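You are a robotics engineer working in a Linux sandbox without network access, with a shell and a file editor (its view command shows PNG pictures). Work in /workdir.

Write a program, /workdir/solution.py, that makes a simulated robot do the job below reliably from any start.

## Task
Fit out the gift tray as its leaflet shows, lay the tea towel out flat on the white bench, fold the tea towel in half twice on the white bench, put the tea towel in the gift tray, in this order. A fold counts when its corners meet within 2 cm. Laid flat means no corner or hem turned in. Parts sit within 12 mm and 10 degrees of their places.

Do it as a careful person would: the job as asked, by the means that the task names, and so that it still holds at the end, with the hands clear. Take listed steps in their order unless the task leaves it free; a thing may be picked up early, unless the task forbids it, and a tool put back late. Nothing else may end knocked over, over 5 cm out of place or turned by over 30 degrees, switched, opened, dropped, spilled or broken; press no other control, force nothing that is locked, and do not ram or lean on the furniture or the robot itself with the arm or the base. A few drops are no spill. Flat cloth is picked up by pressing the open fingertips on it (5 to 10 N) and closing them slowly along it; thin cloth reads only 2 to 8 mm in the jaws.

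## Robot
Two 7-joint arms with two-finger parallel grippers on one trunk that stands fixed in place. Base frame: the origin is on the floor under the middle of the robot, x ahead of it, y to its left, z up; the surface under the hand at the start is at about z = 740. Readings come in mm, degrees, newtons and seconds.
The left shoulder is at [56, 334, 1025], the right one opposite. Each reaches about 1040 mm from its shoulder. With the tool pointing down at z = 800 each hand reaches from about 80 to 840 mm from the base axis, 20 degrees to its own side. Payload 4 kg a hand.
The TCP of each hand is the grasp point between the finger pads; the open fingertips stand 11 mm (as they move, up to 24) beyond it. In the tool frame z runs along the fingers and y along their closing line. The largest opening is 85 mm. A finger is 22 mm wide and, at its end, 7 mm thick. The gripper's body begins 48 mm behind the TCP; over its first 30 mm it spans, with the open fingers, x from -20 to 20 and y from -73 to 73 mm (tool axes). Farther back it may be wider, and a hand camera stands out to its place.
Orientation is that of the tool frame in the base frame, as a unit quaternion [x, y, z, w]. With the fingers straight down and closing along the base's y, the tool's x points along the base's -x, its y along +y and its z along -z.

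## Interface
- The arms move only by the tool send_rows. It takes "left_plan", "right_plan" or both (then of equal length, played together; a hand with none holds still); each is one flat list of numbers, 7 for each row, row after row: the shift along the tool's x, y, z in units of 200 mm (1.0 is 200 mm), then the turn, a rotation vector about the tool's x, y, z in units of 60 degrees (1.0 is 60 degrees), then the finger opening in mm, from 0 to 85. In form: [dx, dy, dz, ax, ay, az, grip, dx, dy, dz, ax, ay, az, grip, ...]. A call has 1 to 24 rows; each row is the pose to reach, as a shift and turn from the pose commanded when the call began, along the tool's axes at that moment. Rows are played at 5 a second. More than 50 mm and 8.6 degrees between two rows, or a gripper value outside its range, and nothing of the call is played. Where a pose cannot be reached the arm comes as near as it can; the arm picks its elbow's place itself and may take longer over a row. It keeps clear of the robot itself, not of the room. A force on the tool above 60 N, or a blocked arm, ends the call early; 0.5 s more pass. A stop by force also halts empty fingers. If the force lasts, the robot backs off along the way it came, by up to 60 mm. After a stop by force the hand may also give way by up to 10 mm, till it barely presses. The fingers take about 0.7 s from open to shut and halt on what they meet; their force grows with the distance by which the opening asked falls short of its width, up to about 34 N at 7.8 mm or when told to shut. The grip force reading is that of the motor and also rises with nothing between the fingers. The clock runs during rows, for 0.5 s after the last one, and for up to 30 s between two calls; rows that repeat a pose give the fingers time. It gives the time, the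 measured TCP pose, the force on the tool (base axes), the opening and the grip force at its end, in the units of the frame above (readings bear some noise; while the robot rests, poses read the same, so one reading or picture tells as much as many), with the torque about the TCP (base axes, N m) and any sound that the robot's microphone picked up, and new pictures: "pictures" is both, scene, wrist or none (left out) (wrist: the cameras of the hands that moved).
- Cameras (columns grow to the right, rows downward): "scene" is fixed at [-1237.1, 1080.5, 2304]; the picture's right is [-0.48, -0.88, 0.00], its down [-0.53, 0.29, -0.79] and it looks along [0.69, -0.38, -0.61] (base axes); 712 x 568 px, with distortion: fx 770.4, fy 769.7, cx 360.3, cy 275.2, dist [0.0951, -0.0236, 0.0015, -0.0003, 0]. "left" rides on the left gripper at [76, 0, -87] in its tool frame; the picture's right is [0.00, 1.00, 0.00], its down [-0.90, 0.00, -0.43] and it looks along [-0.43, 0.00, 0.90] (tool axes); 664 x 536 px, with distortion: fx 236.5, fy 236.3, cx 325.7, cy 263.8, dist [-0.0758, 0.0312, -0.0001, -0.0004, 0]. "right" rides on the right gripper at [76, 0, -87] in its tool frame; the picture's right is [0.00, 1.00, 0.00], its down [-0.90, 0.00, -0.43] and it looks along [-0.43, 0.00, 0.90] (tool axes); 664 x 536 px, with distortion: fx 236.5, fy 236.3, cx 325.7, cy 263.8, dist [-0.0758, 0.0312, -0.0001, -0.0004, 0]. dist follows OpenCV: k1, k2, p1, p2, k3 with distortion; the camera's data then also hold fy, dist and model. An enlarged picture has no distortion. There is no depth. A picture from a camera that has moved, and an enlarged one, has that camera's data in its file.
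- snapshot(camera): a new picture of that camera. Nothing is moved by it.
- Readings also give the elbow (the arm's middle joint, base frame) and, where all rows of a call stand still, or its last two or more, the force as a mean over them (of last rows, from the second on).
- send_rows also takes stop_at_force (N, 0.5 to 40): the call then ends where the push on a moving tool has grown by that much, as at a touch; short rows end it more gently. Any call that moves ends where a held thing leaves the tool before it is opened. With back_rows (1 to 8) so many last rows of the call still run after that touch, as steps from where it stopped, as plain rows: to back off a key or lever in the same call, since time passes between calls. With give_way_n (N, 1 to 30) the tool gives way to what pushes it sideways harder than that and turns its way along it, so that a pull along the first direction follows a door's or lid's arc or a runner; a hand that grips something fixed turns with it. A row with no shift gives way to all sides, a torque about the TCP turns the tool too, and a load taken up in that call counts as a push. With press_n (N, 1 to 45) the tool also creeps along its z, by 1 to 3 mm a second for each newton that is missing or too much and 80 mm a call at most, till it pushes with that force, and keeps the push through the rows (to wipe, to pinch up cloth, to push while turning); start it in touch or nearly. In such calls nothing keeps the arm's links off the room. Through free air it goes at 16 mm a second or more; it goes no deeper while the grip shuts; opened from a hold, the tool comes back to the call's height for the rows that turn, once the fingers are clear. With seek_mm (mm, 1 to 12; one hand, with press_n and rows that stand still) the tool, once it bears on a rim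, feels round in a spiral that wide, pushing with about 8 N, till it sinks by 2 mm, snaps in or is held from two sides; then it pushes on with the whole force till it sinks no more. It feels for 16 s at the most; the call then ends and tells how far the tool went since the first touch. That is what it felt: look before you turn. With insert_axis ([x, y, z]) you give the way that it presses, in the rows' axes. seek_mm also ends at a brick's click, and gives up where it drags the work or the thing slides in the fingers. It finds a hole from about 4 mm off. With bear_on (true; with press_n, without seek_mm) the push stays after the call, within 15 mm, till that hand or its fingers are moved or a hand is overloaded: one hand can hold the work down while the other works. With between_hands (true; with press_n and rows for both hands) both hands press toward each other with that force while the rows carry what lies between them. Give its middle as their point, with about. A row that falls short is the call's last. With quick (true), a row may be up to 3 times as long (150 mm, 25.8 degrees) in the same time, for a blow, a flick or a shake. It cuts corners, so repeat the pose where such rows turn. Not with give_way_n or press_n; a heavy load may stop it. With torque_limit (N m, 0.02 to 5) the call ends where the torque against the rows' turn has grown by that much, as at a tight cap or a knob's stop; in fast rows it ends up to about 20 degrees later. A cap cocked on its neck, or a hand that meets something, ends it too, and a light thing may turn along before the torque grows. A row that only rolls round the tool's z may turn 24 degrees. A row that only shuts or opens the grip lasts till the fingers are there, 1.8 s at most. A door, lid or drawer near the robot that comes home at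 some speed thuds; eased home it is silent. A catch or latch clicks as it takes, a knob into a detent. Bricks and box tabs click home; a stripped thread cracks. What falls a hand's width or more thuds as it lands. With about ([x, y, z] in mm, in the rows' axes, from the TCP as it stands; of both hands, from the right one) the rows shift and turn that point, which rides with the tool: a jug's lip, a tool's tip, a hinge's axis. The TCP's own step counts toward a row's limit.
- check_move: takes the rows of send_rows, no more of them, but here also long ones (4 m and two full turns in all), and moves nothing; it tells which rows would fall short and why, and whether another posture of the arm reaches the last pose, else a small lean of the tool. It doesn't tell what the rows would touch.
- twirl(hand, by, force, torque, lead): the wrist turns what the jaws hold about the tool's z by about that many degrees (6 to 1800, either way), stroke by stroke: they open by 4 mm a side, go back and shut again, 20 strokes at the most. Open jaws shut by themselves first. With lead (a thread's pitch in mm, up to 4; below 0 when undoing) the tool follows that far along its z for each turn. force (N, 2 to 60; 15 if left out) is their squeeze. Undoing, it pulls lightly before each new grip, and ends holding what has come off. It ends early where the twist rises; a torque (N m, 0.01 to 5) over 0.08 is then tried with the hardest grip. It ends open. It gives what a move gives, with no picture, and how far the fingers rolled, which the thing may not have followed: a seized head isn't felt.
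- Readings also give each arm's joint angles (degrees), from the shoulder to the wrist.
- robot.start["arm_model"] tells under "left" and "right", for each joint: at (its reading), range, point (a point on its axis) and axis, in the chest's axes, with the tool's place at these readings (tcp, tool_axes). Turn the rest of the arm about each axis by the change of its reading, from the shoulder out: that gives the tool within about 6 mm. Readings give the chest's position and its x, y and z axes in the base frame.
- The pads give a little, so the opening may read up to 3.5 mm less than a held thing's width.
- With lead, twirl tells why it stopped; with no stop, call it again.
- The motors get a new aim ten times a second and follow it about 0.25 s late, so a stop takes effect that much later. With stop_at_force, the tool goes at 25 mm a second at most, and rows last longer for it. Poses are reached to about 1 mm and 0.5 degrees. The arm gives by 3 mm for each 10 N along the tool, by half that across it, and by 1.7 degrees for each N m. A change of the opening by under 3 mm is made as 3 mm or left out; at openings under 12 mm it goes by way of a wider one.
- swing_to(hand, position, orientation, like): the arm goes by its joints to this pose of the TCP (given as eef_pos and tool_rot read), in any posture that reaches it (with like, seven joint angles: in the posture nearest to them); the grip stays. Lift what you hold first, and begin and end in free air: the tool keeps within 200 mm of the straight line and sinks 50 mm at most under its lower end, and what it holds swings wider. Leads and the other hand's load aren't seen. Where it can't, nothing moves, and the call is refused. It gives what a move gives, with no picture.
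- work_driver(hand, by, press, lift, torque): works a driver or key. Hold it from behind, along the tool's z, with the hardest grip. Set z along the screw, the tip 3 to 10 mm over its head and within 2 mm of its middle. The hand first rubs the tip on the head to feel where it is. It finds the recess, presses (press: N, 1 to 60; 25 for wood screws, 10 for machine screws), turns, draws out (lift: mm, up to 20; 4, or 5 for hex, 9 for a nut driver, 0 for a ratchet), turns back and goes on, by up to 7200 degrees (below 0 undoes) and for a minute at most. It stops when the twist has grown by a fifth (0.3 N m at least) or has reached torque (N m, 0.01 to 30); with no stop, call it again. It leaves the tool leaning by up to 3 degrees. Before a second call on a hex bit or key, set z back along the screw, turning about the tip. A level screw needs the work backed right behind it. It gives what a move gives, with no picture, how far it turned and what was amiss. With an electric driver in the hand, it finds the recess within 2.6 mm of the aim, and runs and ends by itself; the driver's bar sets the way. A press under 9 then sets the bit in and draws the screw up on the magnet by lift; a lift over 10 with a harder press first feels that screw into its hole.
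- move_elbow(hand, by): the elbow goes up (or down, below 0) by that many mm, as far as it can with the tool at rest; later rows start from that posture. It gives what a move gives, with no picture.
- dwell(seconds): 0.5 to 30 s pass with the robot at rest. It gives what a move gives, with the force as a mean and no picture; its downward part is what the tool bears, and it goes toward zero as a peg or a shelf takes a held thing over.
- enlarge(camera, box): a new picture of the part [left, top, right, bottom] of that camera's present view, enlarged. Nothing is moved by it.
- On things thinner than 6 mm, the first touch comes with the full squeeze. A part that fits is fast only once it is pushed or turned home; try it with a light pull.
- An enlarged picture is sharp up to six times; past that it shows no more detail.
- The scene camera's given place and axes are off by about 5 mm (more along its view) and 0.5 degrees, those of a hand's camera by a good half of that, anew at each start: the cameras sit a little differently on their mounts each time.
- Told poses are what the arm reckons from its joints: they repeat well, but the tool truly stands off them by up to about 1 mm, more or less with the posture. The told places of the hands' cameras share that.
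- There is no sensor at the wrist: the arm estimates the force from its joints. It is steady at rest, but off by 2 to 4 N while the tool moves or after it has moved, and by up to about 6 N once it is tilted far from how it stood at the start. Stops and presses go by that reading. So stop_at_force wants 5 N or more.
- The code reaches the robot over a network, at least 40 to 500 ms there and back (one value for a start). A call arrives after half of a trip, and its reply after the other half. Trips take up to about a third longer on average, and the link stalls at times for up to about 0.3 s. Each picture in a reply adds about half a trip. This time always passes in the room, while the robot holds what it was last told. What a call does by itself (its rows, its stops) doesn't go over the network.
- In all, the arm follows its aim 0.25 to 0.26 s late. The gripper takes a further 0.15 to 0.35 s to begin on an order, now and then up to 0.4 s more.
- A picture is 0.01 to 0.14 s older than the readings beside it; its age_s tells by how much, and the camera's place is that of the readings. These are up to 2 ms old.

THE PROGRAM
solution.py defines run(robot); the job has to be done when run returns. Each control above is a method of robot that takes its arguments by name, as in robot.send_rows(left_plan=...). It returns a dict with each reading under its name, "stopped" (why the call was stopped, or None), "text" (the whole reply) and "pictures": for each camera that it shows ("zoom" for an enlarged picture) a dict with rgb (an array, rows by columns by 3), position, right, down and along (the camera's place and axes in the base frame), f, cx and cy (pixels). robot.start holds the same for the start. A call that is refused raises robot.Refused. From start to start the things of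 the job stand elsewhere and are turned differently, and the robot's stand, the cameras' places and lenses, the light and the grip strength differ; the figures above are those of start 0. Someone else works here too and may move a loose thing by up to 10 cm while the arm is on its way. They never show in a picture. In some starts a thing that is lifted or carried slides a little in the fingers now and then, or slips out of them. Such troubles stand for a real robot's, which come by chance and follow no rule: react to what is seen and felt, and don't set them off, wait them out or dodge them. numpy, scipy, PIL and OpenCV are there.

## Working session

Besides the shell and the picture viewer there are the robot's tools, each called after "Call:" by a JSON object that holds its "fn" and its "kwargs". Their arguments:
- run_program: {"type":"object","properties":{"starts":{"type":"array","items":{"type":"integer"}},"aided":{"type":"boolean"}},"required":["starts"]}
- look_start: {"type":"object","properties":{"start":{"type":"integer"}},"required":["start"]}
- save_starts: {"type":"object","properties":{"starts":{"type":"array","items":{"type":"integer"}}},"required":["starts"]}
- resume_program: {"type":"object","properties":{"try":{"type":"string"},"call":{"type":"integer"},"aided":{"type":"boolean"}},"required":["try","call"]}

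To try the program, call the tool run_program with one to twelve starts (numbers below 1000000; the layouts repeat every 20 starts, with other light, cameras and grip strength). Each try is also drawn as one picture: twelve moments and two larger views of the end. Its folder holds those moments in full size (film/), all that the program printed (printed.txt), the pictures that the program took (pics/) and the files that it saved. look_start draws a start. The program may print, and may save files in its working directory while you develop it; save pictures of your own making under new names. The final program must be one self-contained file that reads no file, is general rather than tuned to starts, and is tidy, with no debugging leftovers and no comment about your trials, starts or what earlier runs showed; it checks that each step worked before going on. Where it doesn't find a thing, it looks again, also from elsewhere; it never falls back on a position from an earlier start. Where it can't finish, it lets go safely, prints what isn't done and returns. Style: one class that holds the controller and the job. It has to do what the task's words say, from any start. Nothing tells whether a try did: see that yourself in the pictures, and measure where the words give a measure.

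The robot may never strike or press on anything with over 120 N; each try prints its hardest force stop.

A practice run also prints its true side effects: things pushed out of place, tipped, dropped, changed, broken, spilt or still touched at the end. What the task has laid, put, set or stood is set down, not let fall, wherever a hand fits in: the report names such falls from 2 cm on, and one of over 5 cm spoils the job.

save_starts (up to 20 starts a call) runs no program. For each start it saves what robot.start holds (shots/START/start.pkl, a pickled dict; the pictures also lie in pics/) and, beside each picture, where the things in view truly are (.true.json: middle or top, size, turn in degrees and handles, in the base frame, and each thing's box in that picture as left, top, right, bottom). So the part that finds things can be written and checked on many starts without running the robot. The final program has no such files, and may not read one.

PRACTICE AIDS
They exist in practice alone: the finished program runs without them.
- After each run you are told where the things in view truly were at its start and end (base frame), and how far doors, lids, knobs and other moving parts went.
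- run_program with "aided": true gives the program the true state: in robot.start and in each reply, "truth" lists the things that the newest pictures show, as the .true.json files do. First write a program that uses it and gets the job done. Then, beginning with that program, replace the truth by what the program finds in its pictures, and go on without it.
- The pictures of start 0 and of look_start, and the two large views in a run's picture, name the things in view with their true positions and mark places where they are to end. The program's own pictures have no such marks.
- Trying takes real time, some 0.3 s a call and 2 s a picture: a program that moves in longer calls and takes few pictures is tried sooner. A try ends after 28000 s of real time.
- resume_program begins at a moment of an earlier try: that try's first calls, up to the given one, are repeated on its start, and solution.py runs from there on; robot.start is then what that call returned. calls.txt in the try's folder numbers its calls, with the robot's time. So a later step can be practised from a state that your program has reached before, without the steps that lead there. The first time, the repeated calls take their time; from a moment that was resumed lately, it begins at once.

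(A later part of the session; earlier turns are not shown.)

View /workdir/v/m.png

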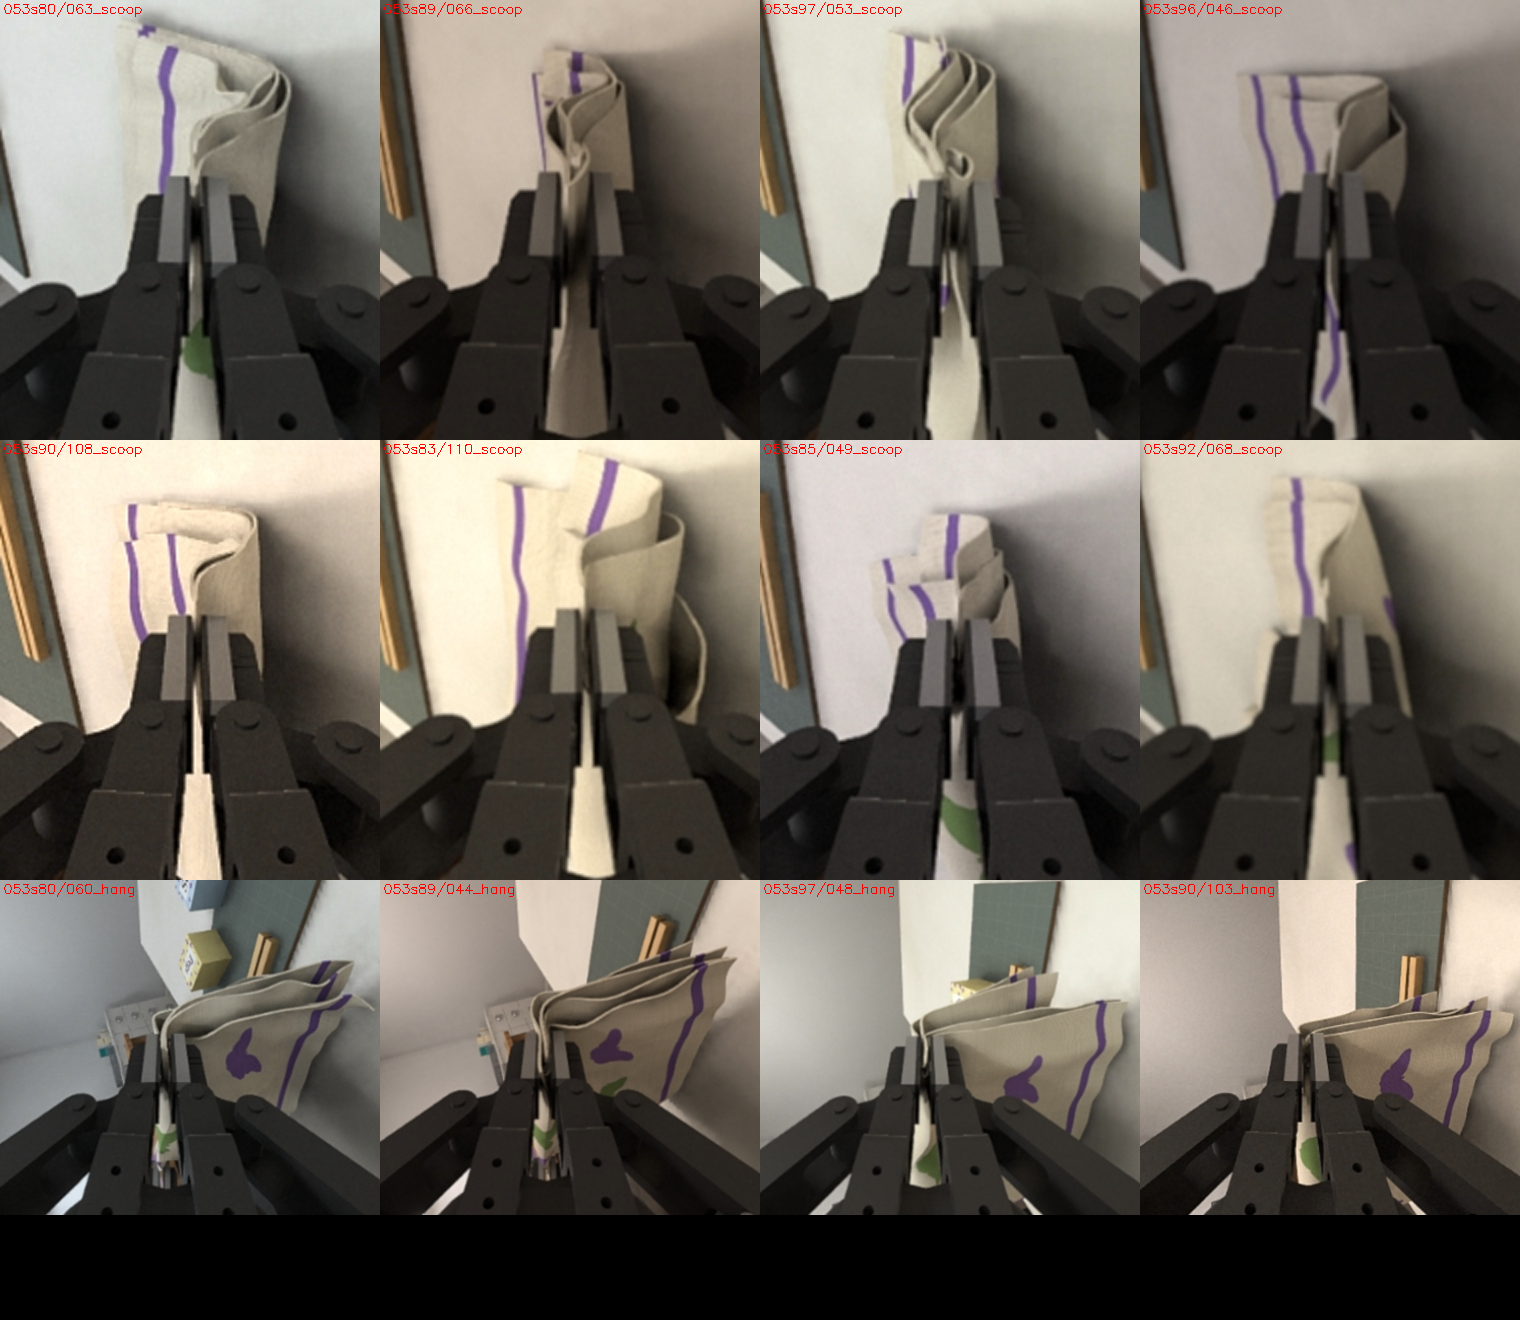

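```bash
cd /workdir/dev; ls; wc -l p/*.py; cat p/0head.py
```

```text
base.py
cam.py
caps.py
dbg.py
e1.py
e10.py
e11.py
e12.py
e13.py
e14.py
e15.py
e16.py
e17.py
e18.py
e19.py
e2.py
e20.py
e21.py
e3.py
e4.py
e5.py
e6.py
e7.py
e8.py
e9.py
e_x5.py
ed1.py
f1.py
f2.py
f3.py
f4.py
f5.py
f6.py
f7.py
fake.py
fbase.py
g1.py
g2.py
g3.py
g4.py
job.py
kin.py
last.sh
lk.py
lk0.py
mk.sh
mont.py
orth.py
p
p043
p048
p049
p051
p_x4
sim.py
sol043.py
st.py
state.py
t1.py
t10.py
t11.py
t12.py
t13.py
t14.py
t15.py
t16.py
t17.py
t18.py
t19.py
t2.py
t20.py
t21.py
t22.py
t23.py
t24.py
t3.py
t30.py
t31.py
t32.py
t33.py
t34.py
t35.py
t36.py
t37.py
t38.py
t39.py
t4.py
t40.py
t41.py
t42.py
t43.py
t44.py
t45.py
t46.py
t47.py
t48.py
t49.py
t5.py
t50.py
t51.py
t52.py
t53.py
t54.py
t55.py
t56.py
t6.py
t7.py
t8.py
t9.py
var.py
vis.py
  507 p/0head.py
  127 p/1move.py
  192 p/2tray.py
  488 p/3towel.py
 1314 total
"""Fits out the gift tray, then spreads the tea towel, folds it twice and lays it in the tray.

Lengths are in mm and angles in degrees, in the robot's base frame.
"""
import re

import cv2
import numpy as np
from scipy import ndimage
from scipy.optimize import least_squares
from scipy.spatial import cKDTree
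from scipy.spatial.transform import Rotation

UP = np.array([0.0, 0.0, 1.0])
HANDS = ('left', 'right')
SIDE, OTHER = {'left': 1, 'right': -1}, {'left': 'right', 'right': 'left'}
SHOULDER = {'left': np.array([60.0, 330.0, 1025.0]), 'right': np.array([60.0, -330.0, 1025.0])}
UPPER_ARM, FOREARM, HAND = 421.0, 314.0, 310.0
TIP = 23.5
CAMERA = np.array([76.0, 0.0, -87.0])
# Parts of a hand camera's view; the fingers hide what lies under row 290.
VIEW, WIDE, CLOSE, BROAD = (160, 0, 500, 290), (180, 0, 664, 290), (190, 20, 470, 290), (120, 0, 532, 290)
BELOW = (236, 180, 416, 330)

BENCH = 740.0
TRAY, TRAY_FLOOR, RIM, SLOT = 264.0, 744.0, 770.0, 70.0
DIVIDER, PART_HEIGHT, BOX_WIDTH, PART_TOP = 263.0, 42.0, 50.0, 787.0
# The leaflet's boxes in its order: length, place along the narrow bay, and where the bay has room to lower it.
BOXES = {'pink': (110.0, 76.0, (55.0, 102.5)), 'blue': (75.0, -17.5, (-40.0, 102.5)), 'yellow': (65.0, -92.0, (-90.0, 104.0))}
BOX_ROW, BOX_GRIP = 104.5, 39.0
TOWEL, STRIPE = (313.0, 433.0), 18.0
# For each hand: where the towel hangs from it, the other hand's bearing and joints when it reaches for the towel,
# and how far aside that hand looks from, so as to have the bare wall behind the towel.
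HANGING = {'left': ((550, 300), 55, (55, 30, 0, 130, 0, -70, 0), (145, 60)),
           'right': ((520, 200), -65, (-90, 62, -65, 113, -35, 58, 125), (55, -55))}
EYE, HIGHEST = 1005.0, 1525.0
FACING = {'left': 120.0, 'right': 270.0}
# Warmth and greenness against the white bench.
HUE = {'pink': (0.03, -0.11), 'blue': (-0.22, -0.02), 'yellow': (0.24, 0.075)}


class Stuck(Exception):
    """A step can't be finished."""


def vec(*parts):
    return np.hstack(parts).astype(float)


def unit(v):
    return np.asarray(v, float) / max(np.linalg.norm(v), 1e-9)


def heading(degrees):
    return vec(np.cos(np.radians(degrees)), np.sin(np.radians(degrees)))


def bearing(v):
    return np.degrees(np.arctan2(v[1], v[0]))


def wrapped(angle, middle=0.0, period=360.0):
    return middle + (angle - middle + period / 2) % period - period / 2


def turned(vector):
    return Rotation.from_rotvec(vector, degrees=True).as_matrix()


def downward(yaw, lean=0.0, roll=0.0):
    """Tool axes for fingers pointing down; lean tips them about their closing line, roll along it."""
    return Rotation.from_euler('ZYX', [yaw, 180 - lean, roll], degrees=True).as_matrix()


def pose(tip, yaw, lean=0.0, roll=0.0):
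    """Tool pose that puts the shut fingertips at tip."""
    axes = downward(yaw, lean, roll)
    return vec(tip) - TIP * axes[:, 2], axes


def camera_pose(place, z, yaw):
    return vec(place, z) - downward(yaw) @ CAMERA, downward(yaw)


def level(at, way, back=0.0):
    """Pose with the fingers level and the camera above them, that far short of at."""
    return at - back * vec(heading(way), 0), downward(180 + way, -90)


PARKED = {'left': pose((350, 680, 1050), 180), 'right': pose((420, -340, 1000), 180)}


def posture(hand, at, axes):
    """Where wrist and elbow are, from the shoulder, with the elbow as high as it goes."""
    wrist = at - HAND * axes[:, 2] - SHOULDER[hand]
    line, span = unit(wrist), np.clip(np.linalg.norm(wrist), 200, 730)
    foot = (UPPER_ARM ** 2 - FOREARM ** 2 + span ** 2) / (2 * span)
    return wrist, foot * line + np.sqrt(UPPER_ARM ** 2 - foot ** 2) * unit(UP - line[2] * line)


def strain(hand, at, axes, reach=685):
    """How far a pose lies outside of what the arm reaches at ease with its elbow up; 0 inside."""
    wrist, elbow = posture(hand, at, axes)
    span, bend = np.linalg.norm(wrist), np.degrees(np.arccos(np.clip(unit(wrist - elbow) @ axes[:, 2], -1, 1)))
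    cramp = max(0, 70 - elbow[:2] @ unit(wrist[:2])) / 3 + max(0, 175 - np.linalg.norm((wrist + SHOULDER[hand] - SHOULDER[OTHER[hand]])[:2]))
    return abs(span - np.clip(span, 285, reach)) + cramp + 2 * max(0, bend - 104)


def twist(hand, at, axes):
    """How far the wrist is turned from the middle of its range."""
    return wrapped(bearing((axes[0, 0] - axes[1, 1], axes[1, 0] + axes[0, 1])) - bearing(at - SHOULDER[hand]))


def turn_between(hand, start, goal):
    """The turn about the vertical, the way round that the wrist can go, and the tilt left over in the tool's axes."""
    yaw = np.subtract(*[bearing(at - SHOULDER[hand]) + twist(hand, at, axes) for at, axes, _ in (goal, start)])
    yaw = wrapped(yaw) if abs(wrapped(yaw)) < 45 else yaw
    return yaw, Rotation.from_matrix(start[1].T @ turned(-yaw * UP) @ goal[1]).as_rotvec(degrees=True)


def eased(hand, at, axes, pivot=None, free=lambda at, axes: True):
    """The pose tilted about the fingertips or a pivot, to or from the shoulder, by as little as arm and room need."""
    pivot = at + TIP * axes[:, 2] if pivot is None else pivot
    hinge = vec(heading(bearing(at - SHOULDER[hand]) - 90), 0)
    tried = []
    for tilt in sorted(range(-50, 71), key=abs):
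        tilted = pivot + turned(tilt * hinge) @ (at - pivot), turned(tilt * hinge) @ axes
        tried.append((strain(hand, *tilted) + 15 * (not free(*tilted)), tilted))
        if not tried[-1][0]:
            break
    return min(tried, key=lambda entry: entry[0])[1]


def reaching(hand, tip, yaw):
    return eased(hand, *pose(tip, yaw))


def hull(opening):
    """The hand's outermost points in the tool's frame: fingertips, knuckles, body and camera."""
    rings = ((0, 11, opening / 2 + 7, 21), (0, 14, opening / 2 + 24, -22), (0, 20, opening / 2 + 38, -48), (76, 22, 26, -72))
    return np.array([(middle + i * x, j * y, z) for middle, x, y, z in rings for i in (-1, 1) for j in (-1, 1)])


def scooping(edge, opening):
    """Pose, rolled far over, that puts the outer edge of the lower fingertip at edge."""
    axes = downward(180, 0, 50)
    beyond = np.interp(opening, (0, 20, 40, 60), (TIP, 22.8, 21, 17.7))
    return edge - beyond * axes[:, 2] + np.sign(axes[2, 1]) * (opening / 2 + 7) * axes[:, 1], axes, opening


def lift(points, z):
    return np.concatenate([points, np.broadcast_to(z, points.shape[:-1])[..., None]], -1)


def raster(centre, half, step):
    """Places on a grid round centre, x along the rows and y along the columns."""
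    lines = [c + np.arange(-h, h + 1e-6, step) for c, h in zip(centre, np.broadcast_to(half, 2))]
    return np.stack(np.meshgrid(*lines, indexing='ij'), -1)


def project(pic, points):
    rays = points - pic['position']
    depth = np.maximum(rays @ pic['along'], 1e-3)
    x, y = rays @ pic['right'] / depth, rays @ pic['down'] / depth
    if 'dist' in pic:
        k1, k2, p1, p2, k3 = pic['dist']
        r2 = np.minimum(x * x + y * y, 4.0)
        scale = 1 + k1 * r2 + k2 * r2 ** 2 + k3 * r2 ** 3
        x, y = x * scale + 2 * p1 * x * y + p2 * (r2 + 2 * x * x), y * scale + p1 * (r2 + 2 * y * y) + 2 * p2 * x * y
    return np.stack([pic['f'] * x + pic['cx'], pic.get('fy', pic['f']) * y + pic['cy']], -1)


def sample(pic, places, z):
    """The picture's colours at a 2-D array of places; nan where they are out of view or behind the fingers."""
    uv = project(pic, lift(places, z)).astype(np.float32)
    rgb = cv2.remap(pic['rgb'].astype(np.float32), uv[..., 0], uv[..., 1], cv2.INTER_LINEAR)
    rows, columns = pic['rgb'].shape[:2]
    fingers = VIEW[3] if 'dist' in pic else rows - 1
    rgb[(uv < 0).any(-1) | (uv[..., 0] > columns - 1) | (uv[..., 1] > fingers)] = np.nan
    return rgb


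def tints(pic, places, z, blur=0):
    """Warmth, greenness and lightness, as log ratios to the bench."""
    rgb = sample(pic, places, z)
    logs, clipped = np.log(rgb + 4) - pic['white'], rgb > 252
    least = np.where(clipped, logs, -np.inf).max(-1, keepdims=True)
    sound = np.where(clipped, -np.inf, logs).max(-1, keepdims=True)
    logs = np.where(clipped, np.maximum(logs, np.where(np.isfinite(sound), sound, least)), logs)
    tint = np.float32(logs @ np.array([[1, -0.5, 1 / 3], [0, 1, 1 / 3], [-1, -0.5, 1 / 3]]))
    return cv2.GaussianBlur(tint, (0, 0), blur) if blur else tint


def bench_colour(pic):
    """The logarithms of the commonest bright colour in a wide view."""
    rgb = cv2.GaussianBlur(sample(pic, raster(pic['position'][:2], 450, 4), BENCH), (0, 0), 0.8).reshape(-1, 3)
    rgb = rgb[np.isfinite(rgb[:, 0])]
    level = np.percentile(rgb.mean(1), 70)
    logs = np.log(rgb[(rgb.mean(1) > 0.72 * level) & (rgb.max(1) <= max(250, np.percentile(rgb.max(1), 40)))] + 4)
    hues = logs - logs.mean(1, keepdims=True)
    white = np.median(hues, 0)
    for radius in (0.045, 0.03, 0.018, 0.018):
        away = np.linalg.norm(hues - white, axis=1)
        white = np.median(hues[away <= max(radius, away.min())], 0)
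    return white + np.log(level + 4)


def likeness(tint, name, spread):
    hue = vec(HUE[name])
    depth = np.clip(tint[..., :2] @ hue / (hue @ hue), 1, 1.5)
    away = np.linalg.norm(tint[..., :2] - depth[..., None] * hue, axis=-1) / spread
    return np.nan_to_num(np.exp(-away ** 2) * (tint[..., 2] > -0.8))


def beige(tint):
    return np.nan_to_num(np.clip((tint[..., 0] - 0.035) / 0.06, 0, 1) * (tint[..., 1] > -0.03) * (tint[..., 2] > -0.9))


def purple(tint):
    return (tint[..., 1] < -0.16) & (tint[..., 0] < 0.0)


def green(tint):
    return (tint[..., 1] > 0.17) & (tint[..., 0] < 0.25) & (tint[..., 2] > -1.1)


def best_rectangle(score, places, size, angles, rim, gap):
    """The rectangle with the most score just inside its outline and the least outside: contrast, centre, angle."""
    step = places[1, 0, 0] - places[0, 0, 0]
    around = raster((0, 0), step * np.ceil((np.hypot(*size) / 2 + rim + gap) / step), step)
    best = (-1.0, None, None)
    for angle in angles:
        out = np.maximum(np.abs(around @ heading(angle)) - size[0] / 2, np.abs(around @ heading(angle + 90)) - size[1] / 2)
        inner, outer = (out <= 0) & (out > -rim), (out > gap) & (out <= gap + rim)
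        match = cv2.filter2D(np.float32(score), -1, np.float32(inner / inner.sum() - outer / outer.sum()),
                             borderType=cv2.BORDER_CONSTANT)
        index = np.unravel_index(np.argmax(match), match.shape)
        if match[index] > best[0]:
            best = (float(match[index]), places[index], float(angle))
    return best


def outline(pic, centre, angle, size, z, span, pieces, strength):
    """Rows of x, y and side: where the colour's slope is strongest across each piece of a rectangle's sides."""
    found = []
    across = np.arange(-span - 2, span + 2.01, 0.25)
    for side in range(4):
        out, along = heading(angle + 90 * side), heading(angle + 90 * side + 90)
        middle = centre + out * size[side % 2] / 2
        cuts = np.linspace(-1, 1, pieces + 1) * (size[1 - side % 2] / 2 - span - 2)
        for a, b in zip(cuts, cuts[1:]):
            places = middle + np.linspace(a, b, 40)[:, None, None] * along + across[:, None] * out
            slope = ndimage.gaussian_filter1d(np.median(tints(pic, places, z), 0), 3, axis=0, order=1)[8:-8]
            if np.isfinite(slope).all() and strength(slope).max() > 1:
                found.append((*(middle + (a + b) / 2 * along + across[8 + np.argmax(strength(slope))] * out), side))
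    return np.array(found).reshape(-1, 3)


def misfit(points, sides, angle, size):
    """How far points, given from a rectangle's centre, lie outside their sides."""
    sides = sides.astype(int)
    out = np.array([heading(angle + 90 * side) for side in range(4)])[sides]
    return (points * out).sum(1) - np.asarray(size)[sides % 2] / 2


def corrected(pic, fix):
    """The picture with its camera shifted and turned along its own axes."""
    frame = np.column_stack([pic['right'], pic['down'], pic['along']])
    right, down, along = (frame @ turned(fix[3:])).T
    return dict(pic, position=pic['position'] + frame @ fix[:3], right=right, down=down, along=along)


def fit_rim(pic, centre, angle, whole):
    """Fits the inner edge of the tray's rim, all of it or only round the wide bay: centre, angle, edge points."""
    start = vec(centre, angle)
    for span in (16, 7, 3):
        points = outline(pic, centre, angle, (TRAY, TRAY), RIM, span, 6,
                         lambda slope: -slope[:, 0] * slope[:, 2].clip(0) / 4e-5)
        if not whole:
            points = points[(points[:, :2] - centre) @ heading(angle + 90) < SLOT - 15]

        def errors(x):
            return vec(misfit(points[:, :2] - x[:2], points[:, 2], x[2], (x[3], x[3])), (x[:3] - start) / 50,
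                       (x[3] - TRAY) * (0.02 if whole else 2))
        fit = least_squares(errors, vec(centre, angle, TRAY), loss='cauchy')
        centre, angle = fit.x[:2], fit.x[2]
    return centre, angle, points[np.abs(fit.fun[:-4]) < 1.5]


def calibrate(pics, centre, angle):
    """The camera's error on its mount, from views of the tray's rim at several turns of the hand."""
    rays = []
    for pic in pics:
        centre, angle, points = fit_rim(pic, centre, angle, True)
        frame = np.column_stack([pic['right'], pic['down'], pic['along']])
        rays.append(((lift(points[:, :2], RIM) - pic['position']) @ frame, points[:, 2]))

    def errors(x):
        parts = [x[:3] / 6, x[3:6] / 0.6]
        for pic, (local, sides) in zip(pics, rays):
            true = corrected(pic, x[:6])
            ways = local @ np.array([true['right'], true['down'], true['along']])
            hits = true['position'] + ways * (RIM - true['position'][2]) / ways[:, 2:]
            parts.append(misfit(hits[:, :2] - x[6:8], sides, x[8], (TRAY, TRAY)))
        return np.concatenate(parts)
    fit = least_squares(errors, vec(np.zeros(6), centre, angle), loss='soft_l1')
    return fit.x[:6], fit.x[6:8], fit.x[8], np.sum(np.abs(fit.fun[6:]) < 1)


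def spot_box(pic, colour, places, z, allowed=True):
    tint = tints(pic, places, z, 0.6)
    reach = int(8 / (places[1, 0, 0] - places[0, 0, 0])) | 1
    score = ndimage.grey_closing(likeness(tint, colour, 0.085), reach) * allowed
    return best_rectangle(score, places, (BOXES[colour][0], BOX_WIDTH), range(0, 180, 6), 10, 2)


def fit_lid(pic, centre, angle, size, z):
    """Fits a box's top in space: its middle, its axes and the share of its outline that was seen to fit."""
    seen = size
    for span in (7, 3):
        points = outline(pic, centre, angle, seen, z, span, 4, lambda slope: np.linalg.norm(slope * (4, 6, 1), axis=1) / 0.012)
        fit = least_squares(lambda x: vec(misfit(points[:, :2] - x[:2], points[:, 2], x[2], x[3:]),
                                          (x - vec(centre, angle, seen)) / 30),
                            vec(centre, angle, seen), loss='cauchy')
        centre, angle, seen = fit.x[:2], fit.x[2], fit.x[3:]
    rays = lift(points[:, :2], z) - pic['position']

    def errors(x):
        axes = Rotation.from_euler('ZYX', x[3:], degrees=True).as_matrix()
        hits = pic['position'] + rays * ((x[:3] - pic['position']) @ axes[:, 2] / (rays @ axes[:, 2]))[:, None]
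        return vec(misfit(((hits - x[:3]) @ axes)[:, :2], points[:, 2], 0, size), (x[:3] - vec(centre, z)) / 150, x[4:] / 40)
    fit = least_squares(errors, vec(centre, z, angle, 0, 0), loss='cauchy', f_scale=0.4)
    sides = np.bincount(points[np.abs(fit.fun[:-5]) < 0.8, 2].astype(int), minlength=4)
    return fit.x[:3], Rotation.from_euler('ZYX', fit.x[3:], degrees=True).as_matrix(), sides.sum() / 16 * (sides.min() > 1)


def fit_divider(pic, centre, angle):
    """Fits the top edge of the standing divider, seen from above: centre, angle and length."""
    along, across = heading(angle), heading(angle + 90)
    s, t = np.arange(-175, 175, 0.5), np.arange(-25, 25.1, 0.25)
    card = purple(tints(pic, centre + s[:, None, None] * along + t[:, None] * across, PART_TOP))
    labels, count = ndimage.label(ndimage.binary_closing(card, np.ones((9, 1))))
    if not count:
        return centre, angle, 0.0
    blob = labels == 1 + np.argmax([rows.stop - rows.start for rows, _ in ndimage.find_objects(labels)])
    rows = np.flatnonzero(blob.any(1))
    middles = blob[rows] @ t / blob[rows].sum(1)
    offset, slope = least_squares(lambda x: x[0] + x[1] * s[rows] - middles, (0, 0), loss='cauchy', f_scale=0.5).x
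    middle = (s[rows[0]] + s[rows[-1]]) / 2
    return centre + middle * along + (offset + slope * middle) * across, angle + np.degrees(slope), s[rows[-1]] - s[rows[0]]


def straight_edge(slope):
    """Strength of every straight line across the columns, by its slant and its row in the middle column."""
    slants = np.arange(-0.4, 0.401, 0.01)
    rows, columns = np.indices(slope.shape)
    return slants, np.array([ndimage.map_coordinates(slope, (rows + slant * (columns - columns.mean()), columns), order=1).mean(1)
                             for slant in slants])


def towel_in(pic, places, allowed, z=BENCH + 3):
    """The places that the towel covers, the pieces of its stripes, longest first, and the middles of its butterflies."""
    tint = tints(pic, places, z, 0.8)
    cream, dyed = tint[..., 0] + 0.7 * tint[..., 1], purple(tint) | green(tint)
    # Highlights lose their colour, the bench's cast included.
    peak = np.nan_to_num(np.exp(pic['white'].max() + tint[..., 2] + tint[..., 0] / 2))
    least = 0.04 + np.clip((peak - 215) / 35, 0, 1) * (min(0, np.percentile(cream[peak > np.percentile(peak, 94)], 25)) - 0.012)
    cloth = ((cream > least) & (cream < 0.25) & (tint[..., 2] > -0.8) | dyed) & allowed
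    cloth = ndimage.binary_opening(ndimage.binary_fill_holes(ndimage.binary_closing(cloth, iterations=3)), np.ones((4, 4)))
    labels, count = ndimage.label(cloth)
    printed = np.bincount(labels[dyed], minlength=count + 1)[1:]
    if printed.max(initial=0) < 100:
        return np.empty((0, 2)), [], []
    cloth = labels == 1 + np.argmax(np.bincount(labels.ravel())[1:] * (printed >= 100))
    stripes = purple(tint) & cloth
    leaves = ndimage.distance_transform_edt(stripes) > 5
    labels, count = ndimage.label(ndimage.binary_dilation(stripes & ~ndimage.binary_dilation(leaves, iterations=6), iterations=3))
    pieces = [places[(labels == k + 1) & stripes] for k in range(count)]
    labels, _ = ndimage.label(dyed & cloth)
    marks = [places[labels == k].mean(0) for k in np.unique(labels[ndimage.distance_transform_edt(labels) > 5])]
    return places[cloth], sorted(pieces, key=extent, reverse=True), marks


def hanging_tip(pic, place, way, leftmost):
    """Where the hanging towel's lowest point shows on the upright plane through place; None if it hangs too high."""
    aside, z = np.moveaxis(raster((leftmost / 2 - 70, EYE + 38), (leftmost / 2 + 70, 34), 1), -1, 0)
    places = place + aside[..., None] * heading(way + 90)
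    tint = tints(pic, places, z, 1.2)
    cream = tint[..., 0] + 0.7 * tint[..., 1]
    labels, _ = ndimage.label(ndimage.binary_opening((cream > np.nanpercentile(cream, 30) + 0.07) | purple(tint) | green(tint), np.ones((2, 2))))
    cloth = np.isin(labels, labels[labels[:, -1] > 0, -1])
    if cloth.sum() < 60:
        return None
    lowest = z[cloth].min()
    lobes, _ = ndimage.label(cloth & (z < lowest + 10))
    return vec(places[lobes == lobes[cloth & (z == lowest)][0]].mean(0), lowest)


def crossing(eyes, points):
    """Where the lines of sight from the eyes through the points meet."""
    across = [np.eye(3) - np.outer(*[unit(point - eye)] * 2) for eye, point in zip(eyes, points)]
    return np.linalg.solve(sum(across), sum(matrix @ eye for matrix, eye in zip(across, eyes)))


def ends(points):
    """The two points that lie farthest apart, the one with the greater y first."""
    hull = cv2.convexHull(np.float32(points))[:, 0]
    pair = np.unravel_index(np.argmax(np.linalg.norm(hull[:, None] - hull, axis=-1)), (len(hull), len(hull)))
    return sorted(hull[list(pair)].astype(float), key=lambda point: -point[1])


def extent(points):
    return np.linalg.norm(np.subtract(*ends(points)))


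def near(points, place, radius):
    return points[np.linalg.norm(points - place, axis=1) < radius]


def stripe_corner(cloth, stripe, end, body=None):
    """The corner at a stripe's end, with the bearings from it along the stripe and across the towel."""
    centre = near(stripe, end, 45).mean(0)
    along = bearing(centre - near(stripe, end, 14).mean(0))
    body = near(cloth, centre, 70).mean(0) - centre if body is None else body
    across = along + 90 * np.sign(heading(along + 90) @ body + 1e-6)
    return centre + (end - centre) @ heading(along) * heading(along) - STRIPE * heading(across), along, across


def hem_corners(cloth, stripe):
    """The corners at both ends of a stripe that runs from left to right, and whether the towel lies beyond it."""
    left, right = ends(stripe)
    out = heading(bearing(left - right) - 90)
    aside = (near(cloth, (left + right) / 2, 150) - left) @ out
    beyond = np.sum(aside > 30) > np.sum(aside < -30)
    return {hand: stripe_corner(cloth, stripe, end, out if beyond else -out) for hand, end in zip(HANDS, (left, right))}, beyond


def outermost(cloth, stripes, way):
    """The corner that sticks out farthest at that bearing, with the bearings of its hems."""
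    point = cloth[np.argmax(cloth @ heading(way))]
    for stripe in stripes:
        for end in ends(stripe):
            if extent(stripe) > 30 and np.linalg.norm(end - point) < 32:
                corner = stripe_corner(cloth, stripe, end)
                if np.linalg.norm(corner[0] - point) < 16:
                    return corner
    inward = bearing(near(cloth, point, 55).mean(0) - point)
    return point, inward - 45, inward + 45


def tips(cloth, stripes):
    """The corners of the towel's outline, the sharpest first."""
    return sorted((outermost(cloth, stripes, way) for way in range(0, 360, 20)), key=lambda corner: len(near(cloth, corner[0], 60)))


def corner_gap(cloth, stripe):
    """How far the cloth falls short of a corner of that long hem."""
    return max(np.linalg.norm(cloth - point, axis=1).min() for point, _, _ in hem_corners(cloth, stripe)[0].values())


def flaw(cloth, stripe):
    """By how much a long hem falls short, in its length or at a corner, of lying out straight."""
    return max(TOWEL[1] - extent(stripe) - 4, corner_gap(cloth, stripe))


def narrowing(hems):
    """By how much the stripes' left and right ends lie closer together than on a flat towel."""
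    return TOWEL[0] - 2 * STRIPE - np.linalg.norm(np.subtract(*map(ends, hems)), axis=1)


def lies_square(hems):
    """Whether the two stripes lie along the bench, the one squarely behind the other."""
    (a, b), (c, d) = map(ends, hems)
    return narrowing(hems).max() < 35 and abs(np.linalg.norm(a - d) - np.linalg.norm(b - c)) < 30 and abs(bearing(a - b) - 90) < 10


def followed(points, marks, moved):
    """Where points of the towel's left half are now, going by the six butterflies nearest to its left hem."""
    if min(len(marks), len(moved)) >= 6:
        old, new = (np.array(sorted(group, key=lambda mark: -mark[1])[:6]) @ (1, 1j) for group in (marks, moved))
        new = new[np.abs((old - old.mean())[:, None] - (new - new.mean())).argmin(1)]
        turn = np.exp(1j * np.angle(np.vdot(old - old.mean(), new - new.mean())))
        if np.abs(turn * (old - old.mean()) - new + new.mean()).max() < 12:
            now = turn * (points @ (1, 1j) - old.mean()) + new.mean()
            return np.stack([now.real, now.imag], -1)
    raise Stuck("the tea towel's upper half doesn't lie flat")


def oblong(cloth):
    """The least rectangle round the cloth: middle, size along x and y, turn, and the widest gap at its corners."""
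    turn = wrapped(cv2.minAreaRect(np.float32(cloth))[2], 0, 90)
    axes = np.array([heading(turn), heading(turn + 90)])
    local = cloth @ axes.T
    low, high = np.percentile(local, (0.3, 99.7), axis=0)
    gap = max(np.linalg.norm(local - (x, y), axis=1).min() for x in (low[0], high[0]) for y in (low[1], high[1]))
    return (low + high) / 2 @ axes, high - low, turn, gap


def quarter(cloth, stripe):
    """Of the twice folded towel, by the top layer's stripe: how far lower layers jut out past the top one's long hem
    and past its short hem, and how wide and long the top one is."""
    end = max(ends(stripe), key=lambda point: point[0])
    middle = near(stripe, end, 30).mean(0)
    way = bearing(near(stripe, end, 20).mean(0) - near(stripe, end, 90).mean(0))
    along, across = (cloth - end) @ heading(way), (cloth - middle) @ heading(way + 90)
    band, column = across[(along > -45) & (along < -8)], along[(across > -30) & (across < 8)]
    return vec(np.percentile(band, 99.5) - STRIPE, np.percentile(column, 99.7), STRIPE - np.percentile(band, 0.5), -np.percentile(column, 0.3))
```

```bash
cd /workdir/dev; cat p/1move.py
```

```text
class GiftJob:
    """Controls the two arms and does the job."""

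    def __init__(self, robot):
        self.robot = robot
        self.at, self.axes, self.white, self.yaw = {}, {}, {}, {}
        self.read(robot.start)
        self.grip = {hand: min(85.0, self.width(hand)) for hand in HANDS}
        self.fix = {hand: np.zeros(6) for hand in HANDS}
        self.tray, self.skew = None, 0.0
        self.edge = self.side = self.board = self.foot = self.span = self.stance = None

    # Moving

    def read(self, reply):
        self.reply = reply
        for hand in HANDS:
            self.at[hand] = vec(reply[hand + '_eef_pos'])
            self.axes[hand] = Rotation.from_quat(reply[hand + '_tool_rot']).as_matrix()
        return reply

    def tip(self, hand):
        return self.at[hand] + TIP * self.axes[hand][:, 2]

    def width(self, hand):
        return self.reply[hand + '_grip_width']

    def holding(self, hand):
        return self.grip[hand] in (0, BOX_GRIP) and self.width(hand) > self.grip[hand] + 0.8

    def shifted(self, hand, shift, grip=None):
        return self.at[hand] + shift, self.axes[hand], self.grip[hand] if grip is None else grip

    def play(self, paths, **options):
        """Sends rows of (position, axes, opening) for each hand; tells whether all of them were played."""
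        count = max(len(path) for path in paths.values())
        paths = {hand: list(path) + [path[-1]] * (count - len(path)) for hand, path in paths.items()}
        first = 0
        while first < count:
            plans, last, held = {}, min(first + 24, count), list(filter(self.holding, paths))
            for hand, path in paths.items():
                rows, back = [], self.axes[hand].T
                for at, axes, grip in path[first:last]:
                    turn = Rotation.from_matrix(back @ axes).as_rotvec(degrees=True)
                    rows += [*(back @ (at - self.at[hand]) / 200), *(turn / 60), grip]
                    self.grip[hand] = grip
                plans[hand + '_plan'] = [float(value) for value in rows]
            stopped = self.read(self.robot.send_rows(pictures='none', **plans, **options))['stopped']
            if stopped:
                # Cloth that settles between the fingers ends a call too, though it is still held.
                if 'left the tool' not in stopped or not all(map(self.holding, held)):
                    return False
                row = re.search(r'row (\d+)', stopped)
                first = first + int(row[1]) - 1 if row else last
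                continue
            if 'press_n' not in options and any(np.linalg.norm(self.at[hand] - path[last - 1][0]) > 12 for hand, path in paths.items()):
                return False
            first = last
        return True

    def move(self, ways, step=42.0, rest=0, **options):
        """Moves the hands together along straight lines through their (position, axes[, opening]) waypoints."""
        highest = SHOULDER['right'][2] + posture('right', self.at['right'], self.axes['right'])[1][2]
        if 'right' in ways and self.axes['right'][2, 2] < -0.7 and self.reply['right_elbow'][2] < highest - 45:
            self.read(self.robot.move_elbow(hand='right', by=float(highest - self.reply['right_elbow'][2])))
        paths = {hand: [] for hand in ways}
        now = {hand: self.shifted(hand, 0) for hand in ways}
        for k in range(max(len(way) for way in ways.values())):
            goal = {hand: (*way[min(k, len(way) - 1)], now[hand][2])[:3] for hand, way in ways.items()}
            turns = {hand: turn_between(hand, now[hand], goal[hand]) for hand in ways}
            count = 1 + int(max(max(np.linalg.norm(goal[hand][0] - now[hand][0]) / step,
                                    (abs(yaw) + np.linalg.norm(tilt)) / 7.5) for hand, (yaw, tilt) in turns.items()))
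            for hand, (yaw, tilt) in turns.items():
                at, axes, _ = now[hand]
                paths[hand] += [(at + s * (goal[hand][0] - at), turned(s * yaw * UP) @ axes @ turned(s * tilt), goal[hand][2])
                                for s in np.linspace(0, 1, count + 1)[1:]]
            now = goal
        return self.play({hand: path + path[-1:] * rest for hand, path in paths.items()}, **options)

    def go(self, hand, *waypoints, **options):
        return self.move({hand: waypoints}, **options)

    def swing(self, hand, at, axes, like=None):
        """Goes to a pose by the joints, into the posture like that or else the one with the elbow up."""
        if like is None:
            like = vec(SIDE[hand] * -bearing(at - SHOULDER[hand]), 20, 0, 90, 0, 70, SIDE[hand] * -twist(hand, at, axes))
            like += vec(-25, 5, -40, 10, 15, 0, -15) * (hand == 'left')
        try:
            self.read(self.robot.swing_to(hand=hand, position=at.tolist(), like=vec(like).tolist(),
                                          orientation=Rotation.from_matrix(axes).as_quat().tolist()))
        except self.robot.Refused:
            return self.go(hand, (at, axes))
        return np.linalg.norm(self.at[hand] - at) < 8

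    def travel(self, hand, at, axes, rise):
        """Rises and goes with open fingers to a pose in free air; puts right an arm that has got into a twist."""
        way = [self.shifted(hand, UP * max(0, rise - self.tip(hand)[2]))]
        if self.reply[hand + '_joint angles'][5] < 0 and self.axes[hand][2, 2] < -0.7:
            self.go(hand, way.pop(), (PARKED[hand][0], self.axes[hand], 85))
            self.swing(hand, *PARKED[hand])
        arrived = self.go(hand, *way, (at, axes, 85), rest=1)
        joints = self.reply[hand + '_joint angles']
        if at[2] > 900 and not (arrived and abs(joints[0]) < 110 and joints[1] > 5 and -100 < joints[2] < 25 + 45 * (hand == 'right')):
            self.swing(hand, at, axes)

    def park(self, hand):
        if np.linalg.norm(self.at[hand] - PARKED[hand][0]) > 10:
            self.travel(hand, *PARKED[hand], 900)

    def let_go(self, hand, opening):
        self.go(hand, *[self.shifted(hand, 0, opening)] * 2, self.shifted(hand, 80 * UP))

    # Looking

    def picture(self, hand, box=None):
        reply = self.robot.enlarge(camera=hand, box=list(box)) if box else self.robot.snapshot(camera=hand)
        pic = corrected(reply['pictures']['zoom' if box else hand], self.fix[hand])
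        if hand not in self.white:
            self.white[hand] = bench_colour(pic)
        return dict(pic, white=self.white[hand])

    def view(self, place, z, yaw=180, box=None, hand='left'):
        """Takes a picture with that hand's camera above place."""
        self.travel(hand, *eased(hand, *camera_pose(place, z, yaw), vec(place, BENCH)), min(z - 110, 890))
        return self.picture(hand, box)
```

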